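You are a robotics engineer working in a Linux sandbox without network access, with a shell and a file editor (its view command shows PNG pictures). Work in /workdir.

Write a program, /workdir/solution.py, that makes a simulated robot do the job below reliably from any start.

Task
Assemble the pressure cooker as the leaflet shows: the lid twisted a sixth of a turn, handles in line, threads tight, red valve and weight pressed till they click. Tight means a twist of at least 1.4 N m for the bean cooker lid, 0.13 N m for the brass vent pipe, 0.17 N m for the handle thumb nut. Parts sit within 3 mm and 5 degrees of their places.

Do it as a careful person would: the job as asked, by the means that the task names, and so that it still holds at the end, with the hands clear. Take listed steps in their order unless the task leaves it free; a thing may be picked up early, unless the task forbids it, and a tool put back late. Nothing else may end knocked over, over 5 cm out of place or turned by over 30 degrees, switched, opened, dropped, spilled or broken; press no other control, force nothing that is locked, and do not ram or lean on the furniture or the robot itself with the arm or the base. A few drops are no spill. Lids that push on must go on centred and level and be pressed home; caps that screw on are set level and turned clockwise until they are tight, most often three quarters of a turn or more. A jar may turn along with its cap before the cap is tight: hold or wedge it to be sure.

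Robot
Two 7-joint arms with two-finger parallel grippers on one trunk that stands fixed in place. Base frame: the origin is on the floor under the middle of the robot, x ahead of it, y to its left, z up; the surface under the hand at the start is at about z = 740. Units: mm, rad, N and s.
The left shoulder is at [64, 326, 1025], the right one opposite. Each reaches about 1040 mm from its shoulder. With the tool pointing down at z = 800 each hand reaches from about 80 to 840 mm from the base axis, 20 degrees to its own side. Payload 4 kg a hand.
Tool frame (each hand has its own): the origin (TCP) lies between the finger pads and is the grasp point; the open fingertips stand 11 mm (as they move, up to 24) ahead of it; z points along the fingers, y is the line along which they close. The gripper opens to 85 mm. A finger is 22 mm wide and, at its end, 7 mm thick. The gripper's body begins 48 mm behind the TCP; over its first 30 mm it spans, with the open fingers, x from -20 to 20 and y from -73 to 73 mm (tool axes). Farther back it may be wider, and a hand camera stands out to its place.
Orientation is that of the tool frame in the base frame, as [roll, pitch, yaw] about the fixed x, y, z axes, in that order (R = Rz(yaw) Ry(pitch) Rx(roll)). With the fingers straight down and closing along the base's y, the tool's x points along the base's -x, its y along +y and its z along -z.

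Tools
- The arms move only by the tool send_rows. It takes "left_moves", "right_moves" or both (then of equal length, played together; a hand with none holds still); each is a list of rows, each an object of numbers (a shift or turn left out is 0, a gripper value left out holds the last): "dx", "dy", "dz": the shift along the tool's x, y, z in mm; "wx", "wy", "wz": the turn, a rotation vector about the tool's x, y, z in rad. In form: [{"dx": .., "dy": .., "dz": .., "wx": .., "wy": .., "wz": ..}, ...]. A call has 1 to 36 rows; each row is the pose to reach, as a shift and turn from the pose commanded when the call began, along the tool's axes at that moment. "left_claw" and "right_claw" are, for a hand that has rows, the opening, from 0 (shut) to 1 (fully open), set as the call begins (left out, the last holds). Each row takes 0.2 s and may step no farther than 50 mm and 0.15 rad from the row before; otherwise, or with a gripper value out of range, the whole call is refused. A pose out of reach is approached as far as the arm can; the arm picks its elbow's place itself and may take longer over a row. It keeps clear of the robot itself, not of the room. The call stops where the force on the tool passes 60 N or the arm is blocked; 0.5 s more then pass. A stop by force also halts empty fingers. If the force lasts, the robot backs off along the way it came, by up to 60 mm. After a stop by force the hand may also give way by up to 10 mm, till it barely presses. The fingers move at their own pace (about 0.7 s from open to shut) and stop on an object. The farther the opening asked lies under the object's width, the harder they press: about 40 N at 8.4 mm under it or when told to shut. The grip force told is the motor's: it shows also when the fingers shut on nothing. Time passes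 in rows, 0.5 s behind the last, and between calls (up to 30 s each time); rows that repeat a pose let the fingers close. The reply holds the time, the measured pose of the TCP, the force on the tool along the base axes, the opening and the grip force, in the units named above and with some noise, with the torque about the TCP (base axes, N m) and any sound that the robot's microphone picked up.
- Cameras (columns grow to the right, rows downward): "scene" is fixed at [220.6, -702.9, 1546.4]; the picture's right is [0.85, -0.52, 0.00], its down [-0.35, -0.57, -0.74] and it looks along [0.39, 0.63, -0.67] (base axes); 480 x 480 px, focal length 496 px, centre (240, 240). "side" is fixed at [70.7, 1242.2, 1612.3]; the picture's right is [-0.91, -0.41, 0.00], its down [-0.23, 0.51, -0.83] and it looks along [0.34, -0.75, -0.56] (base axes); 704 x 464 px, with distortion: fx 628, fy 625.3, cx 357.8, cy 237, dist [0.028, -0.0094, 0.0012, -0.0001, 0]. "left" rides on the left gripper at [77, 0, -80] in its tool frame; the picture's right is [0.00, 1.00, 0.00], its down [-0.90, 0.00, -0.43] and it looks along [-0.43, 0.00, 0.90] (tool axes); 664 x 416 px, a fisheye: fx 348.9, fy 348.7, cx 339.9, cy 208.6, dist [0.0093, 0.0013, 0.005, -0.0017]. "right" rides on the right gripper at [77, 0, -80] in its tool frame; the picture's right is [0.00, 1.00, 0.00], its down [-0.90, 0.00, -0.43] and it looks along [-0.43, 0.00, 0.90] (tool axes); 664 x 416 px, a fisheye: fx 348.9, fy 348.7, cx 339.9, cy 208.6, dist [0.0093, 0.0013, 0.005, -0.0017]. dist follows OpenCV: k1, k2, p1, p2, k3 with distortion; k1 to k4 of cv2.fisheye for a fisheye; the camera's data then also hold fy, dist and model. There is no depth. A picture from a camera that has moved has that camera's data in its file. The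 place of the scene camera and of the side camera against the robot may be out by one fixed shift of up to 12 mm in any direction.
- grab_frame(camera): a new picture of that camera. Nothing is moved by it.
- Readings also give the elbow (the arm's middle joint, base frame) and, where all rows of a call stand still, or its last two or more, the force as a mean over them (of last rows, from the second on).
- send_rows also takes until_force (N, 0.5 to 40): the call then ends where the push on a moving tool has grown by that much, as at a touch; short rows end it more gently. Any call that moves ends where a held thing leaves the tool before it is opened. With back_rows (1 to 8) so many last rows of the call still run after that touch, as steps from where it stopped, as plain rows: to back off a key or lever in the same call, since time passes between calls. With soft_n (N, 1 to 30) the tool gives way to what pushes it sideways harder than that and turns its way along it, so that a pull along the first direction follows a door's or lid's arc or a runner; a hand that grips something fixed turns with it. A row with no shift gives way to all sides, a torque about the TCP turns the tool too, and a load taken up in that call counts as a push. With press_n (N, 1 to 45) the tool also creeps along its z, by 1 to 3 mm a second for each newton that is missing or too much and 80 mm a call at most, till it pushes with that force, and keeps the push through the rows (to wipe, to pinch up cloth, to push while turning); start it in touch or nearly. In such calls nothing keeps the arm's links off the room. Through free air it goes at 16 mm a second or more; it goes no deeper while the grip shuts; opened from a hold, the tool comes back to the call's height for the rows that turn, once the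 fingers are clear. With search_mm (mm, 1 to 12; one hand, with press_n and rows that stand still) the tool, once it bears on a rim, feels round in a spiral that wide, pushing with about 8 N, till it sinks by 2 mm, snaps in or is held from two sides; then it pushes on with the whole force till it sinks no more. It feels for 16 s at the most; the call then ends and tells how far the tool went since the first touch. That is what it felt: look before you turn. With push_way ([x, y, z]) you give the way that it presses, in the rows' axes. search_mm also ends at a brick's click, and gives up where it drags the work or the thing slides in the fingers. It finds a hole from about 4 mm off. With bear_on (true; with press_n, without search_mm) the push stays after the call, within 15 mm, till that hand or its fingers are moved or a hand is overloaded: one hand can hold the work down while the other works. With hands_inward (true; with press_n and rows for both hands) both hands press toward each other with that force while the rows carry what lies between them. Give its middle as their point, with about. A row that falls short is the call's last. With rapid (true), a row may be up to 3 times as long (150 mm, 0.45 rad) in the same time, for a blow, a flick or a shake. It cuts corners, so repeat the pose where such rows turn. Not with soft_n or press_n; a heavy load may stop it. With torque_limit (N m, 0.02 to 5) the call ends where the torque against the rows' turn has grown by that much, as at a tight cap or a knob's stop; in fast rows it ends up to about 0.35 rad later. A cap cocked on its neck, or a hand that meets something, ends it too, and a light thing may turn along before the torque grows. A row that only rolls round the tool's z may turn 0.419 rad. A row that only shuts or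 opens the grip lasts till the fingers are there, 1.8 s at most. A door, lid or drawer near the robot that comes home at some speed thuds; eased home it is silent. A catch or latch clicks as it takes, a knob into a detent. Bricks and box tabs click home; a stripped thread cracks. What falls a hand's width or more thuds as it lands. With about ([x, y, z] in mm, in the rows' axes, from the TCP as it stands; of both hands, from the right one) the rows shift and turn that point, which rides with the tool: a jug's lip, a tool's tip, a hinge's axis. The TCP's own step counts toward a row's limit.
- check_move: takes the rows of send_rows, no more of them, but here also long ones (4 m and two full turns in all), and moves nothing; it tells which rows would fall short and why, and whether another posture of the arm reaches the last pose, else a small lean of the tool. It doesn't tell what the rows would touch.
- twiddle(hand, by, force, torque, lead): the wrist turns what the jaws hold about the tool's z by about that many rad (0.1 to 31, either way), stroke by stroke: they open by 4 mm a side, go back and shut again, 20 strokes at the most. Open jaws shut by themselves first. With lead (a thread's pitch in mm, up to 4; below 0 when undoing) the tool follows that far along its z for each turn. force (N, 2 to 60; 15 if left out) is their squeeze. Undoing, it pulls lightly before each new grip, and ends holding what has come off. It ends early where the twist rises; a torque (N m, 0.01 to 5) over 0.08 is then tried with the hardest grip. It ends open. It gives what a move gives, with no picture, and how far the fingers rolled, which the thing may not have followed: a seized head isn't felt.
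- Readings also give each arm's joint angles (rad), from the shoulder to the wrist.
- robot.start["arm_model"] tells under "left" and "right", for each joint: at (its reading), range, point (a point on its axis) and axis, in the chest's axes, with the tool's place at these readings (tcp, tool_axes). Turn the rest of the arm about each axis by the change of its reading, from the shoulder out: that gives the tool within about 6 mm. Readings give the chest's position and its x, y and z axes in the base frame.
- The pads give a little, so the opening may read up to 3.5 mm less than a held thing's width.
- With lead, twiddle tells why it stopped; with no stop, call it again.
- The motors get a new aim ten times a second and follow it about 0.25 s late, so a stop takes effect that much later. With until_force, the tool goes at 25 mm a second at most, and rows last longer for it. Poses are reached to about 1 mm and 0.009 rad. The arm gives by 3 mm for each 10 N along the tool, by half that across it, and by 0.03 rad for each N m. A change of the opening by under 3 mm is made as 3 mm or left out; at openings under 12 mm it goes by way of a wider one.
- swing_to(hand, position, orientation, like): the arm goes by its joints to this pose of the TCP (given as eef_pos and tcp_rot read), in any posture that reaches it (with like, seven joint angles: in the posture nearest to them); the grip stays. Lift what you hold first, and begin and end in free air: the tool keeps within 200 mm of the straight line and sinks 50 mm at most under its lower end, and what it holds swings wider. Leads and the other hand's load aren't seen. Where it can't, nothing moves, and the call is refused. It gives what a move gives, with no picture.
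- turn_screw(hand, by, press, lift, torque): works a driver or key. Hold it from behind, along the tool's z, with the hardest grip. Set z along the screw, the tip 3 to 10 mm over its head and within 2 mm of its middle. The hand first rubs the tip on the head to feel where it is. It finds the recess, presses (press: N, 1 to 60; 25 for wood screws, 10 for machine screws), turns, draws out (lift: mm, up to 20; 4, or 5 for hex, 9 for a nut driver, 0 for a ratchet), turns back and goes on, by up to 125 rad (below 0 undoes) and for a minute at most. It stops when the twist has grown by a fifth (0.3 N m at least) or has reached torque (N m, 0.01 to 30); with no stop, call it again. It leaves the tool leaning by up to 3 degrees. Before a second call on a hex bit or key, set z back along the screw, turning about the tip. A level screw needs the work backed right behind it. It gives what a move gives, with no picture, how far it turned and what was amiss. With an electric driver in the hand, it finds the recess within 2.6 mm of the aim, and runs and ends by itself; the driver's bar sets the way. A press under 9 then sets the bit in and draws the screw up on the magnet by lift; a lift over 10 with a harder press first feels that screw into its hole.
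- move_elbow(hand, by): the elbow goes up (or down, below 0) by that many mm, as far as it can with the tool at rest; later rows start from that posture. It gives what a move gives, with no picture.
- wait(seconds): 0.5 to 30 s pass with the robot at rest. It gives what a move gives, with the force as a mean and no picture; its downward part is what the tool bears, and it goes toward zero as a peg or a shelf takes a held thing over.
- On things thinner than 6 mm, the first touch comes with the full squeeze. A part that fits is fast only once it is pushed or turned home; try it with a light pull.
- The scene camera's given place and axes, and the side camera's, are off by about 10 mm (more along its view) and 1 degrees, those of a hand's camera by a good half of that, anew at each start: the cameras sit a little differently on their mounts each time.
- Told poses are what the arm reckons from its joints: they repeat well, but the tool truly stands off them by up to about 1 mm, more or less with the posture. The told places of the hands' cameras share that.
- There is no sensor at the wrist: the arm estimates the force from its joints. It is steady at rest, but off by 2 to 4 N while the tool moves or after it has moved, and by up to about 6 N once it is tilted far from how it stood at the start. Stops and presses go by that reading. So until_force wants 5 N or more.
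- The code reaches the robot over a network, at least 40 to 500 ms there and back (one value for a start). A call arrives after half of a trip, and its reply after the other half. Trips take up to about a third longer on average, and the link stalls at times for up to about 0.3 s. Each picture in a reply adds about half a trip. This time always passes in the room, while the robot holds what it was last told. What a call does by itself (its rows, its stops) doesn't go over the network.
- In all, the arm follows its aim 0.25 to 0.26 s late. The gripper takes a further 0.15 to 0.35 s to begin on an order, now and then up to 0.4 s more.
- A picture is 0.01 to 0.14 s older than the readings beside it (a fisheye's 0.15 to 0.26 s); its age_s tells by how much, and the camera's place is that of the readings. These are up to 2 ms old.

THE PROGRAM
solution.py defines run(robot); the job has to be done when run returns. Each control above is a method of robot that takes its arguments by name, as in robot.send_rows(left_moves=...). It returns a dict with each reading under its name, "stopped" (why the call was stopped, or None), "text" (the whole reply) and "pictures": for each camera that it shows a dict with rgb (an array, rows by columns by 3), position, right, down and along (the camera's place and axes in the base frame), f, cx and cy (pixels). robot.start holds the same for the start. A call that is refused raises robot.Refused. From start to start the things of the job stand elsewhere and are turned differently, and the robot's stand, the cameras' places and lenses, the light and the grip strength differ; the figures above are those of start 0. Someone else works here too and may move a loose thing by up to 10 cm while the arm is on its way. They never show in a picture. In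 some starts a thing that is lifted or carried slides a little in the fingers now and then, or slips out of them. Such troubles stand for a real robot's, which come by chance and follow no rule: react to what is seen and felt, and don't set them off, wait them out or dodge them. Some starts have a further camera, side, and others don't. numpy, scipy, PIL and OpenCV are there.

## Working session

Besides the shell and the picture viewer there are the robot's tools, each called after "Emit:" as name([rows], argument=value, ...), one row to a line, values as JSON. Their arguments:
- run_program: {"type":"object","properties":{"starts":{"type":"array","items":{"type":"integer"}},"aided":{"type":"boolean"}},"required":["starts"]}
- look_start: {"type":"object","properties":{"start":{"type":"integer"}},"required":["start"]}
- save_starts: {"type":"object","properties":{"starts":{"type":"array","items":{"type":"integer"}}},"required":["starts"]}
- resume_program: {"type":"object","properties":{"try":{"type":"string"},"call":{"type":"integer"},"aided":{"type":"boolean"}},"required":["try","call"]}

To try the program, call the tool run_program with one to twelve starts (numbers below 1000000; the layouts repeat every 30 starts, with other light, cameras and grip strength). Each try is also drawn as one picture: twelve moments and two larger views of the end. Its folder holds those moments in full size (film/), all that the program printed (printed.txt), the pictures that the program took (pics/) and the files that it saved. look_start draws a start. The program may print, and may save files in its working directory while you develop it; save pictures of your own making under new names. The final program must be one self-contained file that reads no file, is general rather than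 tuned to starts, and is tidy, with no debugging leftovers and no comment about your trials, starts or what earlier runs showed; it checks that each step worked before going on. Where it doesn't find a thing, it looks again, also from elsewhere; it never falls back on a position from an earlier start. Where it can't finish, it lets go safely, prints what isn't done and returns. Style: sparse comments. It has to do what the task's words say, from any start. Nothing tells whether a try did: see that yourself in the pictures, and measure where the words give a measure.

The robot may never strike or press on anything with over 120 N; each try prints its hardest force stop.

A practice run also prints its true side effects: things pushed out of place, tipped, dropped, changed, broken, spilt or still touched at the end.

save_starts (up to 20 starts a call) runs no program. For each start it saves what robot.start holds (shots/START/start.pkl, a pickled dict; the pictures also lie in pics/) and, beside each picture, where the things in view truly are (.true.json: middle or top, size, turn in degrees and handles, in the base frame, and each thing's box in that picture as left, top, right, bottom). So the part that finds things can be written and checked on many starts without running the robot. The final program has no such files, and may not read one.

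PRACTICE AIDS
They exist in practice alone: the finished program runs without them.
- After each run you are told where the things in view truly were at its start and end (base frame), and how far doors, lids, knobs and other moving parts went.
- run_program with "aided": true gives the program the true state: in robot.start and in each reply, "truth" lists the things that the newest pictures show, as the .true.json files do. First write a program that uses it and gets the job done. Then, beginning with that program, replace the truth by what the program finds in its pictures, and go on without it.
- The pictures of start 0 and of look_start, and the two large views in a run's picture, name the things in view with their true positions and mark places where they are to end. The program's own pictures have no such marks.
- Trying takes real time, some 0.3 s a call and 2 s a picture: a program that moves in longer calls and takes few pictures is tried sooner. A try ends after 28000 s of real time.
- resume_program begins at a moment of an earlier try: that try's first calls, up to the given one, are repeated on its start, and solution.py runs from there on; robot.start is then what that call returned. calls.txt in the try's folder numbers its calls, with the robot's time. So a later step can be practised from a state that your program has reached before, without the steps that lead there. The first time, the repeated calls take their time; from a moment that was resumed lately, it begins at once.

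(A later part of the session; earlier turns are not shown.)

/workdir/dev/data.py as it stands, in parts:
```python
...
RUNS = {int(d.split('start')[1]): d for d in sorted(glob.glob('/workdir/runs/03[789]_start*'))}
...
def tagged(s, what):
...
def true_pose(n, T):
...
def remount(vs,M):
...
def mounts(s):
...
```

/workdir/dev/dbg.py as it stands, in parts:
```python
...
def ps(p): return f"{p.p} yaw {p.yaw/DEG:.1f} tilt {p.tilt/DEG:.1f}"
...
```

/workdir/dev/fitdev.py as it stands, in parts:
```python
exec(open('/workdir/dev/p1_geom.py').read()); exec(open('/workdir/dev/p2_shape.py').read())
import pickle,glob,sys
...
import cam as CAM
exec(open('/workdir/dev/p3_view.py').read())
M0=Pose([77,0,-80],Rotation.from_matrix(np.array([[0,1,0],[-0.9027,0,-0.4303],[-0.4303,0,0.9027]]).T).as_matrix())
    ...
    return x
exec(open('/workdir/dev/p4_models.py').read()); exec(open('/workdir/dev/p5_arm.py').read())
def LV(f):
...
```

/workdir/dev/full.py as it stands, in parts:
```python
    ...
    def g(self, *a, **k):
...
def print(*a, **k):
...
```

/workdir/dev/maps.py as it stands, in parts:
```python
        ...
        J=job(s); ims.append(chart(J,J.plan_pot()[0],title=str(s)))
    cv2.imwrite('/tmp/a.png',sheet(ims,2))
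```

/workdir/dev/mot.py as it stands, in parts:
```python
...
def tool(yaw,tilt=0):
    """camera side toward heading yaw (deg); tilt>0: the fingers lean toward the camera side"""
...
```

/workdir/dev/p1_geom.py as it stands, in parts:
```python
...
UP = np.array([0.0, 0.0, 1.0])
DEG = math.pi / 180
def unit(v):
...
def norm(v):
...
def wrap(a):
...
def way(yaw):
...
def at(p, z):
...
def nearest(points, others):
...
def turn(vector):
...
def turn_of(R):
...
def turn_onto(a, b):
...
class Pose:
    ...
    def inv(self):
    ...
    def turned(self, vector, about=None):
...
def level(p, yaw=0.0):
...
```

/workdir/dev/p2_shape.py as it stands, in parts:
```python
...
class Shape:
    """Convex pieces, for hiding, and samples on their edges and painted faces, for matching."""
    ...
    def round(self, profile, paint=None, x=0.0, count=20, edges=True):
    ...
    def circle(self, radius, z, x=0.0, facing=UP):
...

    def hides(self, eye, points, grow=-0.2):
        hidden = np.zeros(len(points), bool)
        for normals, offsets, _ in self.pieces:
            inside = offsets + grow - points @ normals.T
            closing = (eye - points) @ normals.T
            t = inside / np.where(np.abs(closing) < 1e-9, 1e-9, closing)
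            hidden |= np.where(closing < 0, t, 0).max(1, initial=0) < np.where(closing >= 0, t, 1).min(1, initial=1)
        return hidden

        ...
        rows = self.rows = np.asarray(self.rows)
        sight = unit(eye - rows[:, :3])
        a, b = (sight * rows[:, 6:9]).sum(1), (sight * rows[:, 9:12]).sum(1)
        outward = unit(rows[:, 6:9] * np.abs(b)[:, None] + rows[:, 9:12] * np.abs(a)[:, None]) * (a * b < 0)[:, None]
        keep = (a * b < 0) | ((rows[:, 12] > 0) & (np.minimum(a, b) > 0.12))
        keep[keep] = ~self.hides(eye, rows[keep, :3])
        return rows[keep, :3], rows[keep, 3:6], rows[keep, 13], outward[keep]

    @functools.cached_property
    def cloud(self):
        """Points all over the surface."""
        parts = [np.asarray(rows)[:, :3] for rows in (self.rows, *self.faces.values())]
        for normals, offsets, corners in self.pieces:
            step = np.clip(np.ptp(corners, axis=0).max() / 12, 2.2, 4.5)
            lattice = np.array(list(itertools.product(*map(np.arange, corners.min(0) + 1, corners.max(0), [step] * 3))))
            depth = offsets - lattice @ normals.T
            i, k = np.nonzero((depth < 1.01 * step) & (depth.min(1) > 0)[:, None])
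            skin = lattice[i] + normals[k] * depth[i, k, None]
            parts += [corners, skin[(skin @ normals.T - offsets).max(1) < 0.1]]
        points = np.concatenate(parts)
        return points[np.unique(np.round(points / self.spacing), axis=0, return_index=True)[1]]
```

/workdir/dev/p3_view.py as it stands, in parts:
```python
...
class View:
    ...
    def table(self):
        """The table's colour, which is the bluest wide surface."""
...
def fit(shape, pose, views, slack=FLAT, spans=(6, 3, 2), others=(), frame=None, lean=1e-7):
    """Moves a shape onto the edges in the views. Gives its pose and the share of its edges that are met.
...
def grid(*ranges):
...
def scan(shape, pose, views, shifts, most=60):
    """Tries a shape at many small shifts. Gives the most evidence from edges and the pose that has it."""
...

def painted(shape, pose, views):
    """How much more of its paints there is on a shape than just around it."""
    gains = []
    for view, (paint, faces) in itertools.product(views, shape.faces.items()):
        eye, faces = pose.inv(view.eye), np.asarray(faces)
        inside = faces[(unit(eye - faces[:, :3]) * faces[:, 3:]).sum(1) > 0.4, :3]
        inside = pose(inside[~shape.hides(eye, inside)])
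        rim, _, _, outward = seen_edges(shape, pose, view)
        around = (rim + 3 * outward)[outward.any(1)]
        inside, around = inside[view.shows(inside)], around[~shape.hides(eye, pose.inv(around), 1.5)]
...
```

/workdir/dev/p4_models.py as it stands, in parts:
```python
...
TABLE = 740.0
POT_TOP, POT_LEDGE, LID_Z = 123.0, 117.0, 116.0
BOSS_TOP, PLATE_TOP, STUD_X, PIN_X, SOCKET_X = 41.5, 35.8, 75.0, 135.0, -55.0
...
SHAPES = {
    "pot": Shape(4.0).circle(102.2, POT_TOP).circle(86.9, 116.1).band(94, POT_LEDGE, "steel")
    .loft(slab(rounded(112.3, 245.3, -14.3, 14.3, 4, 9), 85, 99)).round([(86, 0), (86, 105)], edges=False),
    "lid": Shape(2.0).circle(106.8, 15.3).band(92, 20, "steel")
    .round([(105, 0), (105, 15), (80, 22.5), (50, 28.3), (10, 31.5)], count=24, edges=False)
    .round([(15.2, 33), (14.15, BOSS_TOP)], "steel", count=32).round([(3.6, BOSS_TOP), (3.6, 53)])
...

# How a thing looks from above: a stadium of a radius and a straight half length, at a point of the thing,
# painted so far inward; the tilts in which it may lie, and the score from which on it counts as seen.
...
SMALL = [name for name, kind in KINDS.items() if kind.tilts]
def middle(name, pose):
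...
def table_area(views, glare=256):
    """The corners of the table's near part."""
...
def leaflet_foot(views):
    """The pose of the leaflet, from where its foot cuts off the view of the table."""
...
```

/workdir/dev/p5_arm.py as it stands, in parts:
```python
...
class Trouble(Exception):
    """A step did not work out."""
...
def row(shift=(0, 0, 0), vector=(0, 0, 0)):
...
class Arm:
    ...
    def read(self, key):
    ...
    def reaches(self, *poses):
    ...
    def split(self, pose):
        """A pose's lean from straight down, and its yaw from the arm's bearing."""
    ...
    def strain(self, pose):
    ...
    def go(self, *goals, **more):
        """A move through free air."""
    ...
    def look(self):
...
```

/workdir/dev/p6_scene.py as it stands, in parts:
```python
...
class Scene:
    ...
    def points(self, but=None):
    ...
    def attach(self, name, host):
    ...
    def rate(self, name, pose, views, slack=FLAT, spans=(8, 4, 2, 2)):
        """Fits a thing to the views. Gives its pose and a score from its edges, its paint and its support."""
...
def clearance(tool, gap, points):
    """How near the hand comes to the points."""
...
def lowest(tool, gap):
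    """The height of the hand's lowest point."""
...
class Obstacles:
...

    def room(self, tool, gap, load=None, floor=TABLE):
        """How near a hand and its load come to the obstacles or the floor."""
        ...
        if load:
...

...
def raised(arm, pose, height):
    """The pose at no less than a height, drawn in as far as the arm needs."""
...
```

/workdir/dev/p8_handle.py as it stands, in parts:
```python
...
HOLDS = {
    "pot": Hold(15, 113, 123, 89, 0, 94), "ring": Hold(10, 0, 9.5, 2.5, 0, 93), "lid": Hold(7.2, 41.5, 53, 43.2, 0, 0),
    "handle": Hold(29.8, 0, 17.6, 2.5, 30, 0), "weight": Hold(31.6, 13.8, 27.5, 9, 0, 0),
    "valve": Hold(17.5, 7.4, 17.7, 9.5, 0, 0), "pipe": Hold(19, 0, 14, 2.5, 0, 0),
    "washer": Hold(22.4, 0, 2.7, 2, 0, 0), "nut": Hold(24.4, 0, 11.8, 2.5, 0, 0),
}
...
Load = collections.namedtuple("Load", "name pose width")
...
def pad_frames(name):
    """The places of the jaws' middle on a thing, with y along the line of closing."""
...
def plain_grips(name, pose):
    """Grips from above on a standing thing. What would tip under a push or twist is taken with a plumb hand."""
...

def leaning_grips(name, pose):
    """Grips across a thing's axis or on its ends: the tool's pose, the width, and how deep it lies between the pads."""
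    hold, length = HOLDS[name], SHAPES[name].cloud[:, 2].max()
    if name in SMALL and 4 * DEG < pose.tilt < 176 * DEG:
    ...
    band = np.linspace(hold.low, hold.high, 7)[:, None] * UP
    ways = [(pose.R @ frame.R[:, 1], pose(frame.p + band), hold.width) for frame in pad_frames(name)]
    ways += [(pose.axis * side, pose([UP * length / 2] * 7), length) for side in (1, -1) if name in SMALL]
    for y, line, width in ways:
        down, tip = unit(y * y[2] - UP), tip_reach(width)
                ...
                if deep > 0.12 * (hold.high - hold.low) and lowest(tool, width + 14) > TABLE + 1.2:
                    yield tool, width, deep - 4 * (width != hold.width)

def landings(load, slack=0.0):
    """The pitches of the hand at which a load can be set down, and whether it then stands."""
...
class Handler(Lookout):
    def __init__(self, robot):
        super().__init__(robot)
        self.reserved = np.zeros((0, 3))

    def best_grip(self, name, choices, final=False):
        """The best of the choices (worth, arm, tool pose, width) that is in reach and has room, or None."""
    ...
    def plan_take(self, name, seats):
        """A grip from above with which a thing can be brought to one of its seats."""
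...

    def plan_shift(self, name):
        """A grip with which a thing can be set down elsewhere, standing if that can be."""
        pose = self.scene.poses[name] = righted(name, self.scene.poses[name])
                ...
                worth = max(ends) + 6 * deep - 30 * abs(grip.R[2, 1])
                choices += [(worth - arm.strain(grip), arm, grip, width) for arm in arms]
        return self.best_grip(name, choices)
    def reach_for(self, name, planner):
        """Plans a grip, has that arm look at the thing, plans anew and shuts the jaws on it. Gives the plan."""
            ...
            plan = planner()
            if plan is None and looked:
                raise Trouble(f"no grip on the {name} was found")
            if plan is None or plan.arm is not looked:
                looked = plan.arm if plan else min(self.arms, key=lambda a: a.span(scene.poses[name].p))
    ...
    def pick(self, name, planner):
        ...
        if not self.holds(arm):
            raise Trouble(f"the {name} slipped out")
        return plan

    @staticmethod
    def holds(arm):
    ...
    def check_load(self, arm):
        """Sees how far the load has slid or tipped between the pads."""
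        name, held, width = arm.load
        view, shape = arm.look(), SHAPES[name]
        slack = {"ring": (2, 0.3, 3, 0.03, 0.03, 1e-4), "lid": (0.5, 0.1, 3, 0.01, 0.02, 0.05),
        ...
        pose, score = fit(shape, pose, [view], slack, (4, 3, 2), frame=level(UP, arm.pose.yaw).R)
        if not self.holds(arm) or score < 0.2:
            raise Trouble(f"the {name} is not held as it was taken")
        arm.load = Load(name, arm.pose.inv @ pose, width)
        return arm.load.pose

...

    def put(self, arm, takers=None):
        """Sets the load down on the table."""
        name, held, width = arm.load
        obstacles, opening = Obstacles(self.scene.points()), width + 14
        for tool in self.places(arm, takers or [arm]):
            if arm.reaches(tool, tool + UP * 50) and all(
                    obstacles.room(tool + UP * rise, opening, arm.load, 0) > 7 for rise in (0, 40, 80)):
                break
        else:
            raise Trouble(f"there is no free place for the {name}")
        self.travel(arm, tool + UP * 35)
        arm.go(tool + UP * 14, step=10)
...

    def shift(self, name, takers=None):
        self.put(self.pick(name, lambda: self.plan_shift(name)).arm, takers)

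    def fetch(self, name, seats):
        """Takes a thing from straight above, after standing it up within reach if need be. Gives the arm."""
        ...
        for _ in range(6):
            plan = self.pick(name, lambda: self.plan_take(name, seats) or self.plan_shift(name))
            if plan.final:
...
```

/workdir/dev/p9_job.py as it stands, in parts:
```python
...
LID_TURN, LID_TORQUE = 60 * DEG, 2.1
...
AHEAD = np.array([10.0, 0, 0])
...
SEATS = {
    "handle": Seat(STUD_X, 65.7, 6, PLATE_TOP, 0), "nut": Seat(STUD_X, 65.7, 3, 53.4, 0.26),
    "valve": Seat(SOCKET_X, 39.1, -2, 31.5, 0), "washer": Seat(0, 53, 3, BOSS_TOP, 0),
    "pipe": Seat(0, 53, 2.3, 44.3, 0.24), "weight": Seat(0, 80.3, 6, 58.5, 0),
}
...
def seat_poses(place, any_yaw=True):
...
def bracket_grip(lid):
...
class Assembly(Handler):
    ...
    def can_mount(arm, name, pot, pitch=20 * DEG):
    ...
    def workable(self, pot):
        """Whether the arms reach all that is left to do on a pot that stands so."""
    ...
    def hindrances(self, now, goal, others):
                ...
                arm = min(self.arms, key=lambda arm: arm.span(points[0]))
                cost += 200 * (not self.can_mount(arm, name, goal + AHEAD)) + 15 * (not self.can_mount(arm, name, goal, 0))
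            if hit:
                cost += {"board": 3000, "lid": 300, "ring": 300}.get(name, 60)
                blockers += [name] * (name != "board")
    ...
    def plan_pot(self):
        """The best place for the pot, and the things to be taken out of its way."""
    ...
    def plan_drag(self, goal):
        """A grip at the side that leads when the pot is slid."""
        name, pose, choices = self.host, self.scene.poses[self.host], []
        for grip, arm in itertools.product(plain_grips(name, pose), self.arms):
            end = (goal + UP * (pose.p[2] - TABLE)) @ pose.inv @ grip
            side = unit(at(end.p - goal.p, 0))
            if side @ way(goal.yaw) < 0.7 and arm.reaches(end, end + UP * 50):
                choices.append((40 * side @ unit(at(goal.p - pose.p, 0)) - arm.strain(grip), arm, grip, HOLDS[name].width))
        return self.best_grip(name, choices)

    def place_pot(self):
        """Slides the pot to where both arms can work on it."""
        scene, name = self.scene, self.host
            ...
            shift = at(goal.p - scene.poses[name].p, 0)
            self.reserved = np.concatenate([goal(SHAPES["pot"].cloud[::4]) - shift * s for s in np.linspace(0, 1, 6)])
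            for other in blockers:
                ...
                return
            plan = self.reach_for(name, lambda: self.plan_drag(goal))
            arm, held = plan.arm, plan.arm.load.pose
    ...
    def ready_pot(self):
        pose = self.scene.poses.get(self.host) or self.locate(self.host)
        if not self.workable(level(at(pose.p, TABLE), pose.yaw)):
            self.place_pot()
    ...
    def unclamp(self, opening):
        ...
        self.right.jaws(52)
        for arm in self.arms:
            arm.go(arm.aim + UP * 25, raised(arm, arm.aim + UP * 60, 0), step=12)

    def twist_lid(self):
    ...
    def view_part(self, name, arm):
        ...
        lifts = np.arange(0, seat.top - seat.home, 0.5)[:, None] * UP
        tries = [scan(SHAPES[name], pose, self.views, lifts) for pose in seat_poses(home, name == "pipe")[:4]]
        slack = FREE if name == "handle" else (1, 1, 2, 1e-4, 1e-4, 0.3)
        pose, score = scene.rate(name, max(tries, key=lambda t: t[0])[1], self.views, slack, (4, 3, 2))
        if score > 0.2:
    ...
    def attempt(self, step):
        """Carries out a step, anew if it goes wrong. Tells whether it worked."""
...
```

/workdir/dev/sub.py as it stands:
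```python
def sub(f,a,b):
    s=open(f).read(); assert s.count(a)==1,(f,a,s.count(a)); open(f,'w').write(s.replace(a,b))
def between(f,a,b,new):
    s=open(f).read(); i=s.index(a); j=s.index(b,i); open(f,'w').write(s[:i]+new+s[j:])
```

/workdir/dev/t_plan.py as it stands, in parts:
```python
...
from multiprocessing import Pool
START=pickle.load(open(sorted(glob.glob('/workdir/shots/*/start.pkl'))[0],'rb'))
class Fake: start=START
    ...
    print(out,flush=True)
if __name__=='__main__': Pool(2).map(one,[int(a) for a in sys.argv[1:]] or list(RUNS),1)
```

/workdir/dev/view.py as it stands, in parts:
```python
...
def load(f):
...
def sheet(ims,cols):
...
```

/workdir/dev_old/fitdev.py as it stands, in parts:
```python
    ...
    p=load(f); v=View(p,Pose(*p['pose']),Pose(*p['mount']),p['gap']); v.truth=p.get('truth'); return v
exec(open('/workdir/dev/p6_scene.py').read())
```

```bash
cd /workdir/dev; mkdir -p old049; cp p[1-9]_*.py old049/; cat > /tmp/ed.py <<'E'
exec(open('/workdir/dev/sub.py').read())
# shapes
sub('p2_shape.py','''    def hides(self, eye, points, grow=-0.2):''','''    @functools.cached_property
    def crosswise(self):
        """The shape with only those edges that tell a shift along x."""
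        shape = Shape(self.spacing)
        shape.pieces, shape.rows = self.pieces, [row for row in self.rows if abs(row[3]) < 0.9]
        return shape

    def hides(self, eye, points, grow=-0.2):''')
sub('p3_view.py','''def painted(shape, pose, views):''','''def best_scan(shape, poses, views, shifts, most=60):
    return max((scan(shape, pose, views, shifts, most) for pose in poses), key=lambda t: t[0])[1]


def painted(shape, pose, views):''')
sub('p4_models.py','''# How a thing looks from above''','''COOKER = np.r_[SHAPES["pot"].cloud, SHAPES["lid"].cloud + UP * LID_Z,
               SHAPES["handle"].cloud + [STUD_X, 0, LID_Z + PLATE_TOP]][::5]

# How a thing looks from above''')
between('p6_scene.py','    def room(self, tool, gap','\n\ndef leaning','''    def room(self, tool, gap, load=None, floor=TABLE, droop=0.33):
        """How near a hand and its load, which may droop between the pads, come to the obstacles or the floor."""
        near = self.points[np.abs(self.points - tool([0, 0, -120]))[:, :2].max(1) < 210]
        room = min(clearance(tool, gap, near), lowest(tool, gap) - floor)
        if load:
            cloud = SHAPES[load.name].cloud
            cloud = load.pose(cloud[::len(cloud) // 300])
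            cloud = np.r_[tool(cloud), tool(cloud) - UP * droop * np.abs(cloud[:, :1])]
            room = min(room, cloud[:, 2].min() - floor, self.tree.query(cloud, distance_upper_bound=60)[0].min())
        return room
''')
f='p8_handle.py'
sub(f,'''    ways = [(pose.R @ frame.R[:, 1], pose(frame.p + band), hold.width) for frame in pad_frames(name)]
    ways += [(pose.axis * side, pose([UP * length / 2] * 7), length) for side in (1, -1) if name in SMALL]
    for y, line, width in ways:''','''    ways = [(pose.R @ frame.R[:, 1], pose(frame.p + band + [x, 0, 0]), hold.width, flaw) for frame in pad_frames(name)
            for x, flaw in (((46, 0), (0, 1), (95, 2)) if name == "handle" else ((0, 0),))]
    ways += [(pose.axis * side, pose([UP * length / 2] * 7), length, 4) for side in (1, -1) if name in SMALL]
    for y, line, width, flaw in ways:''')
sub(f,"deep - 4 * (width != hold.width)","deep - flaw")
sub(f,"        self.reserved = np.zeros((0, 3))\n","        self.reserved, self.stuck = np.zeros((0, 3)), set()\n")
sub(f,'''    def plan_shift(self, name):
        """A grip with which a thing can be set down elsewhere, standing if that can be."""''','''    def plan_shift(self, name, takers=()):
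        """A grip with which a thing can be set down elsewhere, if that can be standing and by one of the takers."""''')
sub(f,"choices += [(worth - arm.strain(grip), arm, grip, width) for arm in arms]","choices += [(worth + 12 * (arm in takers) - arm.strain(grip), arm, grip, width) for arm in arms]")
sub(f,'''            if plan is None and looked:
''','''            if plan is None and looked:
                self.stuck.add(name)
''')
sub(f,'''            raise Trouble(f"the {name} slipped out")
''','''            raise Trouble(f"the {name} slipped out")
        if name == "handle":
            self.check_load(arm)
''')
between(f,'''        view, shape = arm.look(), SHAPES[name]''','''        if not self.holds(arm) or score''','''        view, shape, tool = arm.look(), SHAPES[name], arm.pose
        view.held, frame = [], level(UP, tool.yaw).R
        slack = {"ring": (2, 0.3, 3, 0.03, 0.03, 1e-4), "lid": (0.5, 0.1, 3, 0.01, 0.02, 0.05),
                 "handle": (0.5, 0.05, 3, 1e-4, 0.02, 0.003)}.get(name, (0.03, 0.03, 3, 1e-4, 0.002, 1e-4))
        tips = np.arange(-24, 25, 3) * DEG if name == "handle" else [0]
        poses = [(tool @ held).turned(tool.R[:, 1] * tip, tool.p) for tip in tips]
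        pose = best_scan(shape, poses, [view], np.arange(-11, 8, 0.5)[:, None] * UP)
        pose, score = fit(shape, pose, [view], slack, (4, 3, 2), frame=frame)
        if name == "handle":
            poses = [pose @ Pose([x, 0, 0]) for x in range(-100, 101, 4)]
            pose = best_scan(shape.crosswise, poses, [view], grid((2, 0.5)) * pose.R[:, 0], 100)
            pose, score = fit(shape, pose, [view], slack, (4, 3, 2), frame=frame)
''')
sub(f,"arm.load = Load(name, arm.pose.inv @ pose, width)\n        return","arm.load = Load(name, tool.inv @ pose, width)\n        return")
sub(f,"obstacles, opening = Obstacles(self.scene.points()), width + 14","obstacles, opening = Obstacles(np.r_[self.scene.points(), self.reserved]), width + 14")
sub(f,"obstacles.room(tool + UP * rise, opening, arm.load, 0) > 7","obstacles.room(tool + UP * rise, opening, arm.load, 0, 0) > 7")
sub(f,'''        else:
            raise Trouble(f"there is no free''','''        else:
            self.stuck.add(name)
            raise Trouble(f"there is no free''')
sub(f,'''    def shift(self, name, takers=None):
        self.put(self.pick(name, lambda: self.plan_shift(name)).arm, takers)''','''    def shift(self, name, takers=()):
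        self.put(self.pick(name, lambda: self.plan_shift(name, takers)).arm, takers)''')
sub(f,"    def put(self, arm, takers=None):","    def put(self, arm, takers=()):")
sub(f,"self.plan_take(name, seats) or self.plan_shift(name))","self.plan_take(name, seats) or self.plan_shift(name, takers))")
f='p9_job.py'
sub(f,'''                cost += 200 * (not self.can_mount(arm, name, goal + AHEAD)) + 15 * (not self.can_mount(arm, name, goal, 0))
            if hit:
                cost += {"board": 3000, "lid": 300, "ring": 300}.get(name, 60)''','''                cost += (2000 if name in self.stuck else 200) * (not self.can_mount(arm, name, goal + AHEAD))
                cost += 15 * (not self.can_mount(arm, name, goal, 0))
            if hit:
                cost += 3000 if name in ("board", *self.stuck) else 60 if name in SEATS else 300''')
between(f,'''        name, pose, choices = self.host''','''        return self.best_grip(name, choices)''','''        name, pose, choices = self.host, self.scene.poses[self.host], []
        grips, width = list(plain_grips(name, pose)), HOLDS[name].width
        if name == "lid":
            grips, width = [bracket_grip(pose), bracket_grip(pose).turned(UP * math.pi)], 30 if "handle" in self.scene.joined else 21
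        for grip, arm in itertools.product(grips, self.arms):
            end = (goal + UP * (pose.p[2] - TABLE)) @ pose.inv @ grip
            side = unit(at(end.p - goal.p, 0))
            if (name == "lid" or side @ way(goal.yaw) < 0.7) and arm.reaches(end, end + UP * 50):
                choices.append((40 * side @ unit(at(goal.p - pose.p, 0)) - arm.strain(grip), arm, grip, width))
''')
between(f,'''            self.reserved = np.concatenate([goal(''','''            plan = self.reach_for(name''','''            self.reserved = np.concatenate([goal(COOKER) - shift * s for s in np.linspace(0, 1, 6)])
            for other in blockers:
                if self.plan_shift(other):
                    self.shift(other, [arm for arm in self.arms if other in SEATS and self.can_mount(arm, other, goal)])
            self.reserved = goal(COOKER)
            if norm(shift) < 1 and abs(wrap(goal.yaw - scene.poses[name].yaw)) < DEG:
                return self.stuck.clear()
''')
sub(f,"        if not self.workable(level(at(pose.p, TABLE), pose.yaw)):","        if self.stuck or not self.workable(level(at(pose.p, TABLE), pose.yaw)):")
sub(f,'''        for arm in self.arms:
            arm.go(arm.aim + UP * 25, raised(arm, arm.aim + UP * 60, 0), step=12)''','''        for arm in self.arms:
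            arm.aim = arm.pose
            arm.go(arm.aim + UP * 25, raised(arm, arm.aim + UP * 60, 0), step=12)''')
sub(f,'''        tries = [scan(SHAPES[name], pose, self.views, lifts) for pose in seat_poses(home, name == "pipe")[:4]]
''','''        pose = best_scan(SHAPES[name], seat_poses(home, name == "pipe")[:4], self.views, lifts)
''')
sub(f,"scene.rate(name, max(tries, key=lambda t: t[0])[1], self.views","scene.rate(name, pose, self.views")
E
python3 /tmp/ed.py
cat > t_cache.py <<'E'
exec(open('/workdir/dev/data.py').read())
out={}
for s in RUNS:
    poses={k:Pose(*p) for k,p in pickle.load(open(f'/tmp/cl{s}.pkl','rb')).items()}
    vs=remount(tagged(s,'survey'),mounts(s)); T=tagged(s,'ring')[0].truth
    poses['pot']=level(at(true_pose('pot',T).p,740),true_pose('pot',T).yaw); L=leaflet_foot(vs)
    out[s%30]=dict(poses={k:(p.p,p.R) for k,p in poses.items()},table=table_area(vs),leaflet=(L.p,L.R))
    print(s%30,out[s%30]['table'].ravel(),len(poses))
pickle.dump(out,open('/workdir/dev/layouts.pkl','wb'))
E
export OMP_NUM_THREADS=1; grep -n "exec" data.py fitdev.py | cut -c1-150; python3 t_cache.py | tr '\n' ';'
```

```text
data.py:1:exec(open('/workdir/dev/fitdev.py').read())
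fitdev.py:1:exec(open('/workdir/dev/p1_geom.py').read()); exec(open('/workdir/dev/p2_shape.py').read())
fitdev.py:7:exec(open('/workdir/dev/p3_view.py').read())
fitdev.py:59:exec(open('/workdir/dev/p4_models.py').read()); exec(open('/workdir/dev/p5_arm.py').read())
fitdev.py:62:for _f in ('p6_scene','p7_look','p8_handle','p9_job'): exec(open(f'/workdir/dev/{_f}.py').read())
2 [ 428. -756.  900.  652.] 10;3 [ 480. -704.  900.  588.] 10;4 [ 376. -704.  900.  700.] 10;5 [ 376. -704.  900.  700.] 10;6 [ 428. -760.  900.  656.] 10;7 [ 380. -656.  900.  752.] 10;8 [ 476. -804.  900.  604.] 10;9 [ 476. -604.  900.  512.] 10;10 [ 428. -608.  900.  800.] 10;11 [ 428. -804.  900.  492.] 10;12 [ 416. -804.  900.  604.] 10;13 [ 424. -704.  900.  704.] 10;14 [ 480. -608.  900.  800.] 10;15 [ 380. -656.  900.  752.] 10;16 [ 424. -704.  900.  704.] 10;17 [ 380. -608.  900.  800.] 10;18 [ 424. -804.  900.  604.] 10;19 [ 428. -656.  900.  620.] 10;20 [ 380. -756.  900.  656.] 10;21 [ 380. -756.  900.  656.] 10;22 [ 428. -756.  900.  624.] 10;23 [ 424. -656.  900.  752.] 10;24 [ 428. -804.  900.  596.] 10;25 [ 380. -656.  900.  752.] 10;26 [ 380. -708.  900.  704.] 10;27 [ 428. -756.  900.  652.] 10;28 [ 376. -656.  900.  604.] 10;29 [ 380. -704.  900.  704.] 10;0 [ 380. -608.  900.  480.] 10;1 [ 424. -704.  900.  708.] 10;
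```

```bash
cd /workdir/dev; cat > t_sim.py <<'E'
exec(open('/workdir/dev/lib.py').read())
from multiprocessing import Pool
import builtins
START=pickle.load(open(sorted(glob.glob('/workdir/shots/*/start.pkl'))[0],'rb'))
LAY=pickle.load(open('/workdir/dev/layouts.pkl','rb'))
class Fake: start=START
_pose=Arm.pose.fget
Arm.pose=property(lambda s: s.aim if hasattr(s,'aim') else _pose(s))
Arm.gap=property(lambda s: s.load.width if s.load else 40)
def _move(s,*g,**k): s.aim=g[-1]; return {'stopped':None}
Arm.move=_move; Arm.jaws=lambda s,o:o; Arm.rest=lambda s,*a,**k:None; Arm.swing=lambda s,p:None
def room_for(J,name,pose):
    c=pose(SHAPES[name].cloud); o=J.scene.points(name); o=o[o[:,2]<max(c[:,2].max(),TABLE+15)+2]
    m=middle(name,pose) if name!='pot' else pose.p
    pts=c[:,:2] if name in SMALL else m[None,:2]+[[-45,0]]
    if (pts<J.table[0]+3).any() or (pts>J.table[1]+[50,-3]).any(): return False
    for n in ('pot','lid'):
        if n!=name and n in J.scene.poses and np.linalg.norm(c[:,:2]-J.scene.poses[n].p[:2],axis=1).min()<(90 if J.scene.poses[n].p[2]>800 or n=='pot' else 108): return False
    return nearest(c[::3,:2],o[:,:2])>4
class Sim(Assembly):
    def locate(s,name,*a,**k): return s.scene.poses[name]
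    def travel(s,arm,goal,*a,**k): arm.aim=goal
    def check_load(s,arm): return arm.load.pose
    def reach_for(s,name,planner):
        s.picks+=1
        if s.picks==s.when and s.mode=='move':
            for _ in range(30):
                p=s.scene.poses[name]; q=(p+way(s.rng.uniform(0,7))*s.rng.uniform(30,100))
                if name in SMALL: q=q+UP*(TABLE-q(SHAPES[name].cloud)[:,2].min())
                if room_for(s,name,q): s.scene.poses[name]=q; s.log.append(f'MOVED {name}{q.p[:2].round()}'); break
        plan=planner()
        if plan is None: s.stuck.add(name); raise Trouble(f'no grip on {name}')
        plan.arm.aim=plan.grip; plan.arm.load=Load(name,plan.grip.inv@s.scene.poses.pop(name),plan.width)
        s.log.append(plan.arm.name[0]+':'+name+('' if plan.final else '~'))
        return plan
    def release(s,arm,opening,pose):
        if arm.load.name in('pot','lid') and pose.p[2]>800 or arm.load.name=='pot': s.log.append(f'{pose.p[:2].round()}/{pose.yaw/DEG:.0f}')
        super().release(arm,opening,pose)
    def seal(s):
        arm=s.fetch('ring',seat_poses(s.ready_pot()+UP*POT_LEDGE)); arm.load=None
        s.scene.poses['ring']=s.scene.poses['pot']+UP*POT_LEDGE; s.scene.attach('ring','pot')
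    def close(s):
        seat=s.ready_pot()@level(UP*LID_Z,LID_TURN); arm=s.fetch('lid',[seat]); arm.load=None
        s.scene.poses['lid']=s.scene.poses['pot']+UP*LID_Z; s.scene.attach('pot','lid')
    def mount(s,name):
        home=level([SEATS[name].x,0,SEATS[name].home])
        arm=s.fetch(name,seat_poses(s.ready_pot()@home,name!='handle')); arm.load=None; lid=s.scene.poses['lid']
        if s.mode=='drop' and name==s.victim:
            s.victim=None
            for _ in range(200):
                R=turn(UP*s.rng.uniform(0,7))@turn([0,s.rng.choice([0,90] if name in('pipe','valve','weight') else [0])*DEG,0])
                q=Pose(at(lid.p,TABLE)+way(s.rng.uniform(0,7))*s.rng.uniform(110,230),R); q=q+UP*(TABLE-q(SHAPES[name].cloud)[:,2].min())
                if room_for(s,name,q): break
            s.scene.poses[name]=q; s.log.append(f'DROP {name}{q.p[:2].round()}'); raise Trouble('dropped')
        s.scene.poses[name]=lid@home; s.scene.attach(name,'lid')
def make(n,seed=0):
    J=Sim(Fake); L=LAY[n]; J.scene.poses={k:Pose(*p) for k,p in L['poses'].items()}; J.table=L['table']; J.scene.leaflet=Pose(*L['leaflet'])
    J.rng=np.random.default_rng(seed*100+n); J.picks=0; J.log=[]; J.mode=None if not seed else 'move' if seed%2 else 'drop'
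    J.when=J.rng.integers(1,11); J.victim=J.rng.choice(list(SEATS)); return J
def one(a):
    global print
    J=make(*a); t=time.time(); print=lambda x:J.log.append('!'+x[9:-1].replace('there is ','').replace('the ',''))
    ok=all(J.attempt(st) for st in [J.place_pot,J.seal,J.close]+[functools.partial(J.mount,n) for n in SEATS])
    line=f"{a} {'ok' if ok else 'FAIL'} {time.time()-t:.0f}s {J.picks}"
    if not ok or VERB: line+=' '+' '.join(J.log).replace('. ',' ').replace('.]',']')[:VERB or 420]
    if not ok or VERB or J.picks>19: builtins.print(line,flush=True)
    return ok,J.picks,time.time()-t
VERB=0
if __name__=='__main__':
    VERB=int(sys.argv[1]); jobs=eval(sys.argv[2]); r=np.array(Pool(2).map(one,jobs,1)); builtins.print(len(r),r.mean(0).round(3).tolist(),r.max(0))
E
export OMP_NUM_THREADS=1; time python3 t_sim.py 260 "[(n,0) for n in range(30)]"
```

```text
(0, 0) ok 7s 14 l:pot~ [554  79]/-82 r:ring l:lid l:handle~ l:handle r:nut r:valve r:washer r:pipe~ r:pipe~ r:pipe r:weight~ r:weight~ r:weight
(1, 0) ok 8s 12 l:handle~ l:pot~ [581  51]/-82 r:ring l:lid l:handle r:nut r:valve r:washer r:pipe~ r:pipe~ r:pipe r:weight
(2, 0) ok 7s 13 l:handle~ r:pot~ [589  24]/-84 r:ring l:lid l:handle r:nut~ r:nut r:valve r:washer r:pipe~ r:pipe~ r:pipe r:weight
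(4, 0) FAIL 29s 55 l:pot~ [587  26]/-90 r:ring l:lid l:handle r:nut r:valve r:washer r:pipe~ r:pipe~ r:pipe~ r:pipe~ r:pipe~ r:pipe~ !pipe could not be stood up r:pipe~ r:pipe~ r:pipe~ r:pipe~ r:pipe~ r:pipe~ !pipe could not be stood up r:pipe~ r:pipe~ r:pipe~ r:pipe~ r:pipe~ r:
(3, 0) FAIL 40s 15 l:handle~ l:pot~ [567 101]/-119 r:nut~ r:ring l:lid l:handle r:nut r:valve~ !no free place for valve r:valve~ !no free place for valve r:valve~ !no free place for valve r:valve~ !no free place for valve r:valve~ !no free place for valve r:valve~ !no free place
(5, 0) ok 6s 13 l:pot~ [580  26]/-96 r:ring l:lid l:handle r:nut r:valve r:washer r:pipe~ r:pipe~ r:pipe r:weight~ r:weight~ r:weight
(6, 0) FAIL 30s 58 l:handle~ r:pot~ [585  15]/-90 r:nut~ r:ring l:lid l:handle r:nut r:valve~ r:valve r:washer r:pipe~ r:pipe~ r:pipe~ r:pipe~ r:pipe~ r:pipe~ !pipe could not be stood up r:pipe~ r:pipe~ r:pipe~ r:pipe~ r:pipe~ r:pipe~ !pipe could not be stood up r:pipe~ r:pipe~ 
(7, 0) FAIL 39s 58 r:valve~ l:pot~ [586  24]/-93 r:weight~ r:ring l:lid l:handle r:nut~ r:nut r:valve r:washer r:pipe~ r:pipe~ r:pipe~ r:pipe~ r:pipe~ r:pipe~ !pipe could not be stood up r:pipe~ r:pipe~ r:pipe~ r:pipe~ r:pipe~ r:pipe~ !pipe could not be stood up r:pipe~ r:pipe~ 
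(8, 0) ok 11s 12 r:handle~ r:pot~ [589  31]/-85 r:nut~ r:ring l:lid r:handle r:nut r:valve r:washer r:pipe~ r:pipe r:weight
(10, 0) ok 9s 12 l:handle~ l:pot~ [533 105]/-70 r:ring l:lid l:handle r:nut r:valve l:washer r:pipe~ r:pipe r:weight~ r:weight
(9, 0) ok 14s 14 l:handle~ r:pipe~ r:washer~ l:pot~ [568  84]/-68 r:valve~ r:nut~ r:ring l:lid l:handle r:nut r:valve r:washer r:pipe r:weight
(12, 0) ok 8s 13 l:handle~ r:pot~ [585  17]/-90 r:ring l:lid l:handle r:nut r:valve~ r:valve~ r:valve r:washer r:pipe~ r:pipe r:weight
(13, 0) ok 14s 16 l:handle~ r:washer~ l:pot~ [556  49]/-93 r:weight~ r:ring l:lid l:handle r:nut~ r:nut r:valve~ r:valve~ r:valve r:washer r:pipe~ r:pipe r:weight
(14, 0) ok 26s 14 l:handle~ l:pipe~ r:nut~ l:pot~ [569 180]/-113 r:ring l:lid l:handle r:nut l:valve~ l:valve l:washer l:pipe~ l:pipe r:weight
(11, 0) FAIL 52s 53 r:handle~ r:pot~ [565  -2]/-70 l:handle~ r:ring l:lid l:handle~ l:handle~ l:handle~ l:handle~ l:handle~ l:handle~ !handle could not be stood up l:handle~ l:handle~ l:handle~ l:handle~ l:handle~ l:handle~ !handle could not be stood up l:handle~ l:handle~ l:hand
(15, 0) ok 4s 12 l:pot~ [565  55]/-93 r:ring l:lid l:handle r:nut r:valve r:washer l:pipe~ l:pipe~ l:pipe r:weight~ r:weight
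(16, 0) ok 7s 11 l:pot~ [533  13]/-120 r:nut~ r:ring l:lid l:handle r:nut l:valve r:washer r:pipe~ r:pipe r:weight
(18, 0) ok 8s 13 l:handle~ r:nut~ r:pot~ [569 -13]/-84 r:ring l:lid r:handle r:nut r:valve r:washer r:pipe~ r:pipe~ r:pipe r:weight
(17, 0) ok 19s 12 l:nut~ l:pot~ [596  64]/-87 r:ring l:lid l:handle l:nut l:valve r:washer r:pipe~ r:pipe~ r:pipe r:weight
(19, 0) ok 9s 13 l:handle~ l:pot~ [573  72]/-67 r:ring l:lid l:handle r:nut~ r:nut r:valve r:washer r:pipe~ r:pipe~ r:pipe r:weight
(21, 0) ok 4s 11 l:pot~ [584  27]/-78 r:ring l:lid l:handle r:nut r:valve r:washer r:pipe~ r:pipe~ r:pipe r:weight
(20, 0) ok 16s 13 l:handle~ l:pot~ [586  27]/-89 r:nut~ r:ring l:lid l:handle r:nut r:valve r:washer r:pipe~ r:pipe~ r:pipe r:weight
(23, 0) ok 15s 13 l:handle~ l:valve~ l:pot~ [555 121]/-77 r:ring l:lid l:handle r:nut l:valve r:washer r:pipe~ r:pipe~ r:pipe r:weight
(22, 0) ok 29s 16 l:handle~ r:valve~ r:pot~ [585  15]/-75 r:ring l:lid r:handle r:nut r:valve r:washer r:pipe~ r:pipe~ r:pipe r:weight~ r:weight~ r:weight~ r:weight
(25, 0) ok 4s 10 l:pot~ [562  62]/-93 r:ring l:lid l:handle r:nut r:valve r:washer r:pipe~ r:pipe r:weight
(26, 0) ok 19s 16 r:nut~ l:pot~ [560  66]/-90 r:weight~ r:pipe~ r:ring l:lid l:handle r:nut r:valve~ r:valve~ r:valve~ r:valve r:washer r:pipe~ r:pipe r:weight
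(27, 0) ok 13s 13 l:handle~ r:valve~ r:pot~ [589  26]/-86 r:ring l:lid l:handle r:nut l:valve r:washer r:pipe~ r:pipe~ r:pipe r:weight
(24, 0) FAIL 56s 52 l:handle~ r:pot~ [559  -9]/-75 r:ring l:lid l:handle~ l:handle~ l:handle~ l:handle~ l:handle~ l:handle~ !handle could not be stood up l:handle~ l:handle~ l:handle~ l:handle~ l:handle~ l:handle~ !handle could not be stood up l:handle~ l:handle~ l:handle~ l:hand
(29, 0) ok 7s 11 l:handle~ l:pot~ [533  86]/-88 r:ring l:lid l:handle r:nut r:valve r:washer r:pipe~ r:pipe r:weight
(28, 0) FAIL 30s 55 l:pot~ [562  61]/-89 r:ring l:lid l:handle r:nut r:valve r:washer r:pipe~ r:pipe~ r:pipe~ r:pipe~ r:pipe~ r:pipe~ !pipe could not be stood up r:pipe~ r:pipe~ r:pipe~ r:pipe~ r:pipe~ r:pipe~ !pipe could not be stood up r:pipe~ r:pipe~ r:pipe~ r:pipe~ r:pipe~ r:
30 [0.767, 21.433, 18.003] [ 1.  58.  56.5]
real	4m34.428s
user	8m47.917s
sys	0m2.113s
```

```bash
cd /workdir/dev; cat > /tmp/ed.py <<'E'
exec(open('/workdir/dev/sub.py').read())
sub('t_sim.py','''        super().release(arm,opening,pose)
''','''        n=arm.load.name
        if n not in ('pot','lid'):
            a=pose.axis; to=UP*np.sign(a[2]) if abs(a[2])>0.9 or n not in ('pipe','valve','weight') else unit(at(a,0))
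            pose=pose.turned(turn_of(turn_onto(a,to)),middle(n,pose)); pose=pose+UP*(TABLE-pose(SHAPES[n].cloud)[:,2].min())
            s.log.append(f'>{middle(n,pose)[:2].round()}' + ('' if pose.tilt<.1 else f'{pose.tilt/DEG:.0f}'))
        super().release(arm,opening,pose)
''')
sub('t_sim.py',"        if plan is None: s.stuck","        if s.picks>32: raise Trouble('too many')\n        if plan is None: s.stuck")
E
python3 /tmp/ed.py; export OMP_NUM_THREADS=1; time python3 t_sim.py 420 "[(n,0) for n in (3,4,6,7,11,24,28,0,22,26)]"
```

```text
(4, 0) FAIL 18s 36 l:pot~ [587  26]/-90 r:ring l:lid l:handle r:nut r:valve r:washer r:pipe~ >[ 585 -420]90 r:pipe~ >[ 585 -420]90 r:pipe~ >[ 585 -420]90 r:pipe~ >[ 585 -420]90 r:pipe~ >[ 585 -420]90 r:pipe~ >[ 585 -420]90 !pipe could not be stood up r:pipe~ >[ 585 -420]90 r:pipe~ >[ 585 -420]90 r:pipe~ >[ 585 -420]90 r:pipe~ >[ 585 -420]90 r:pipe~ >[ 585 -420]90 r:pipe~ >[ 585 -420]90 !pipe could not be stood up r:pipe~ >[ 585 -420]90
(6, 0) FAIL 19s 37 l:handle~ >[540 210] r:pot~ [585  15]/-90 r:nut~ >[ 510 -540] r:ring l:lid l:handle r:nut r:valve~ >[ 615 -420] r:valve r:washer r:pipe~ >[ 630 -435]90 r:pipe~ >[ 630 -435]90 r:pipe~ >[ 630 -435]90 r:pipe~ >[ 630 -435]90 r:pipe~ >[ 630 -435]90 r:pipe~ >[ 630 -435]90 !pipe could not be stood up r:pipe~ >[ 630 -435]90 r:pipe~ >[ 630 -435]90 r:pipe~ >[ 630 -435]90 r:pipe~ >[ 630 -435]90 r:pipe~ >[ 630 -435]90 r:pipe~ >[
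(3, 0) FAIL 42s 15 l:handle~ >[585 300] l:pot~ [567 101]/-119 r:nut~ >[ 540 -555] r:ring l:lid l:handle r:nut r:valve~ !no free place for valve >[ 525 -540] r:valve~ !no free place for valve >[ 525 -540] r:valve~ !no free place for valve >[ 525 -540] r:valve~ !no free place for valve >[ 525 -540] r:valve~ !no free place for valve >[ 525 -540] r:valve~ !no free place for valve >[ 525 -540] r:valve~ !no free place for valve >[ 525 -540] 
(7, 0) FAIL 28s 37 r:valve~ >[ 540 -465] l:pot~ [586  24]/-93 r:weight~ >[ 495 -570] r:ring l:lid l:handle r:nut~ >[ 435 -435] r:nut r:valve r:washer r:pipe~ >[ 570 -420]90 r:pipe~ >[ 570 -420]90 r:pipe~ >[ 570 -420]90 r:pipe~ >[ 570 -420]90 r:pipe~ >[ 570 -420]90 r:pipe~ >[ 570 -420]90 !pipe could not be stood up r:pipe~ >[ 570 -420]90 r:pipe~ >[ 570 -420]90 r:pipe~ >[ 570 -420]90 r:pipe~ >[ 570 -420]90 r:pipe~ >[ 570 -420]90 r:pipe~ 
(11, 0) FAIL 33s 36 r:handle~ >[510 195] r:pot~ [565  -2]/-70 l:handle~ >[555 315] r:ring l:lid l:handle~ >[555 315] l:handle~ >[555 315] l:handle~ >[555 315] l:handle~ >[555 315] l:handle~ >[555 315] l:handle~ >[555 315] !handle could not be stood up l:handle~ >[555 315] l:handle~ >[555 315] l:handle~ >[555 315] l:handle~ >[555 315] l:handle~ >[555 315] l:handle~ >[555 315] !handle could not be stood up l:handle~ >[555 315] l:handle~ >
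(28, 0) FAIL 17s 36 l:pot~ [562  61]/-89 r:ring l:lid l:handle r:nut r:valve r:washer r:pipe~ >[ 570 -420]90 r:pipe~ >[ 570 -420]90 r:pipe~ >[ 570 -420]90 r:pipe~ >[ 570 -420]90 r:pipe~ >[ 570 -420]90 r:pipe~ >[ 570 -420]90 !pipe could not be stood up r:pipe~ >[ 570 -420]90 r:pipe~ >[ 570 -420]90 r:pipe~ >[ 570 -420]90 r:pipe~ >[ 570 -420]90 r:pipe~ >[ 570 -420]90 r:pipe~ >[ 570 -420]90 !pipe could not be stood up r:pipe~ >[ 570 -420]90
(24, 0) FAIL 33s 36 l:handle~ >[555 405] r:pot~ [559  -9]/-75 r:ring l:lid l:handle~ >[555 405] l:handle~ >[555 405] l:handle~ >[555 405] l:handle~ >[555 405] l:handle~ >[555 405] l:handle~ >[555 405] !handle could not be stood up l:handle~ >[555 405] l:handle~ >[555 405] l:handle~ >[555 405] l:handle~ >[555 405] l:handle~ >[555 405] l:handle~ >[555 405] !handle could not be stood up l:handle~ >[555 405] l:handle~ >[555 405] l:handle~ >
(0, 0) ok 7s 14 l:pot~ [554  79]/-82 r:ring l:lid l:handle~ >[555 270] l:handle r:nut r:valve r:washer r:pipe~ >[ 555 -420]90 r:pipe~ >[ 555 -435] r:pipe r:weight~ >[ 555 -420]90 r:weight~ >[ 570 -405] r:weight
(26, 0) ok 17s 16 r:nut~ >[ 525 -525] l:pot~ [560  66]/-90 r:weight~ >[ 465 -615] r:pipe~ >[ 615 -555]90 r:ring l:lid l:handle r:nut r:valve~ >[ 585 -405]90 r:valve~ >[ 585 -420]90 r:valve~ >[ 585 -405] r:valve r:washer r:pipe~ >[ 540 -525] r:pipe r:weight
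(22, 0) ok 25s 16 l:handle~ >[555 210] r:valve~ >[ 495 -495] r:pot~ [585  15]/-75 r:ring l:lid r:handle r:nut r:valve r:washer r:pipe~ >[ 525 -510]90 r:pipe~ >[ 525 -510] r:pipe r:weight~ >[ 645 -420]90 r:weight~ >[ 540 -510]90 r:weight~ >[ 540 -510] r:weight
10 [0.3, 27.9, 23.837] [ 1.  37.  41.6]
real	2m4.304s
user	3m55.478s
sys	0m1.155s
```

```bash
cd /workdir/dev; cat > /tmp/t.py <<'E'
src=open('/workdir/dev/t_sim.py').read().split("if __name__")[0]; exec(src)
n=int(sys.argv[1]); part=sys.argv[2]
J=make(n)
_rf=Sim.reach_for
def rf(s,name,pl):
    p0=s.scene.poses[name]; p=_rf(s,name,pl)
    if name==part:
        g=p.grip; print(ps(p0),'axis',p0.axis*100,'| grip',p.arm.name,g.p,'yaw',round(g.yaw/DEG),'pitch',round(math.atan2(g.R[2,0],-g.R[2,2])/DEG),'w',p.width,'held axis',p.arm.load.pose.axis*100,[(round(a/DEG),b) for a,b in landings(p.arm.load)],[(round(a/DEG),b) for a,b in landings(p.arm.load,1.5)])
    if s.picks>int(sys.argv[3]): sys.exit()
    return p
Sim.reach_for=rf
for st in [J.place_pot,J.seal,J.close]+[functools.partial(J.mount,n) for n in SEATS]: J.attempt(st)
E
export OMP_NUM_THREADS=1; python3 /tmp/t.py 4 pipe 10 & python3 /tmp/t.py 26 valve 12; wait
```

```text
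[ 581.  -418.6  748.9] yaw 160.6 tilt 90.0 axis [28.6 95.8  0. ] | grip right [ 583.  -411.9  767.2] yaw 73 pitch 0 w 19 held axis [100.   0.  -0.] [(0, False)] [(0, False)]
[ 585.  -431.   749.5] yaw 180.0 tilt 90.0 axis [  0. 100.  -0.] | grip right [ 585.  -424.   767.9] yaw -90 pitch 0 w 19 held axis [-100.   -0.    0.] [(0, False)] [(0, False)]
[ 585.  -431.   749.5] yaw 180.0 tilt 90.0 axis [  0. 100.  -0.] | grip right [ 585.  -424.   767.9] yaw -90 pitch 0 w 19 held axis [-100.   -0.    0.] [(0, False)] [(0, False)]
[ 585.  -431.   749.5] yaw 180.0 tilt 90.0 axis [  0. 100.  -0.] | grip right [ 585.  -424.   767.9] yaw -90 pitch 0 w 19 held axis [-100.    0.    0.] [(0, False)] [(0, False)]
[ 689.9 -357.7  760.1] yaw 76.3 tilt 180.0 axis [  -0.   -0. -100.] | grip right [ 693.5 -370.   765.9] yaw -74 pitch -35 w 17.5 held axis [57.4  0.  81.9] [(55, False)] [(55, False)]
[ 585.  -415.   748.8] yaw 180.0 tilt 90.0 axis [  0. 100.   0.] | grip right [ 585.  -402.4  767.2] yaw -90 pitch 0 w 17.5 held axis [-100.   -0.   -0.] [(0, False)] [(0, False)]
[ 585.  -430.   748.8] yaw 180.0 tilt 90.0 axis [  0. 100.   0.] | grip right [ 585.  -405.8  765.5] yaw 90 pitch -35 w 17.5 held axis [ 81.9  -0.  -57.4] [(55, True), (-35, False)] [(55, True), (-35, False)]
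[ 585. -405.  740.] yaw 90.0 tilt 0.0 axis [  0.   0. 100.] | grip right [ 585.  -405.   773.9] yaw -15 pitch 0 w 17.5 held axis [   0.   -0. -100.] [(0, True)] [(0, True)]
```

```bash
cd /workdir/dev; cat > /tmp/t.py <<'E'
src=open('/workdir/dev/t_sim.py').read().split("if __name__")[0]; exec(src)
ims=[]
for n in map(int,sys.argv[1:]):
    J=make(n); im=np.full((330,800,3),255,np.uint8); px=lambda p:(int(400-p[1]/2),int(330-(p[0]-340)/2))
    cv2.rectangle(im,px(J.table[0]),px([1100,J.table[1,1]]),(200,200,200),1)
    for k,(name,p) in enumerate(J.scene.poses.items()):
        for q in J.scene.cloud(name)[::3]: cv2.circle(im,px(q),1,(90,90,90) if name not in SMALL else (0,0,255),-1)
        cv2.putText(im,name,px(p.p+[15,0,0]),0,0.4,(255,0,0),1)
    for a in J.arms:
        for r in (680,720): cv2.circle(im,px(a.shoulder),r//2,(0,160,0),1)
    g,b=J.plan_pot()
    for q in g(COOKER)[::3]: cv2.circle(im,px(q),1,(0,180,255),-1)
    cv2.putText(im,f'{n} {b}',(5,15),0,0.5,(0,0,0),1); ims.append(im)
cv2.imwrite('/tmp/a.png',sheet(ims,2))
E
export OMP_NUM_THREADS=1; python3 /tmp/t.py 3 14 8 9
```

```text
(no output)
```

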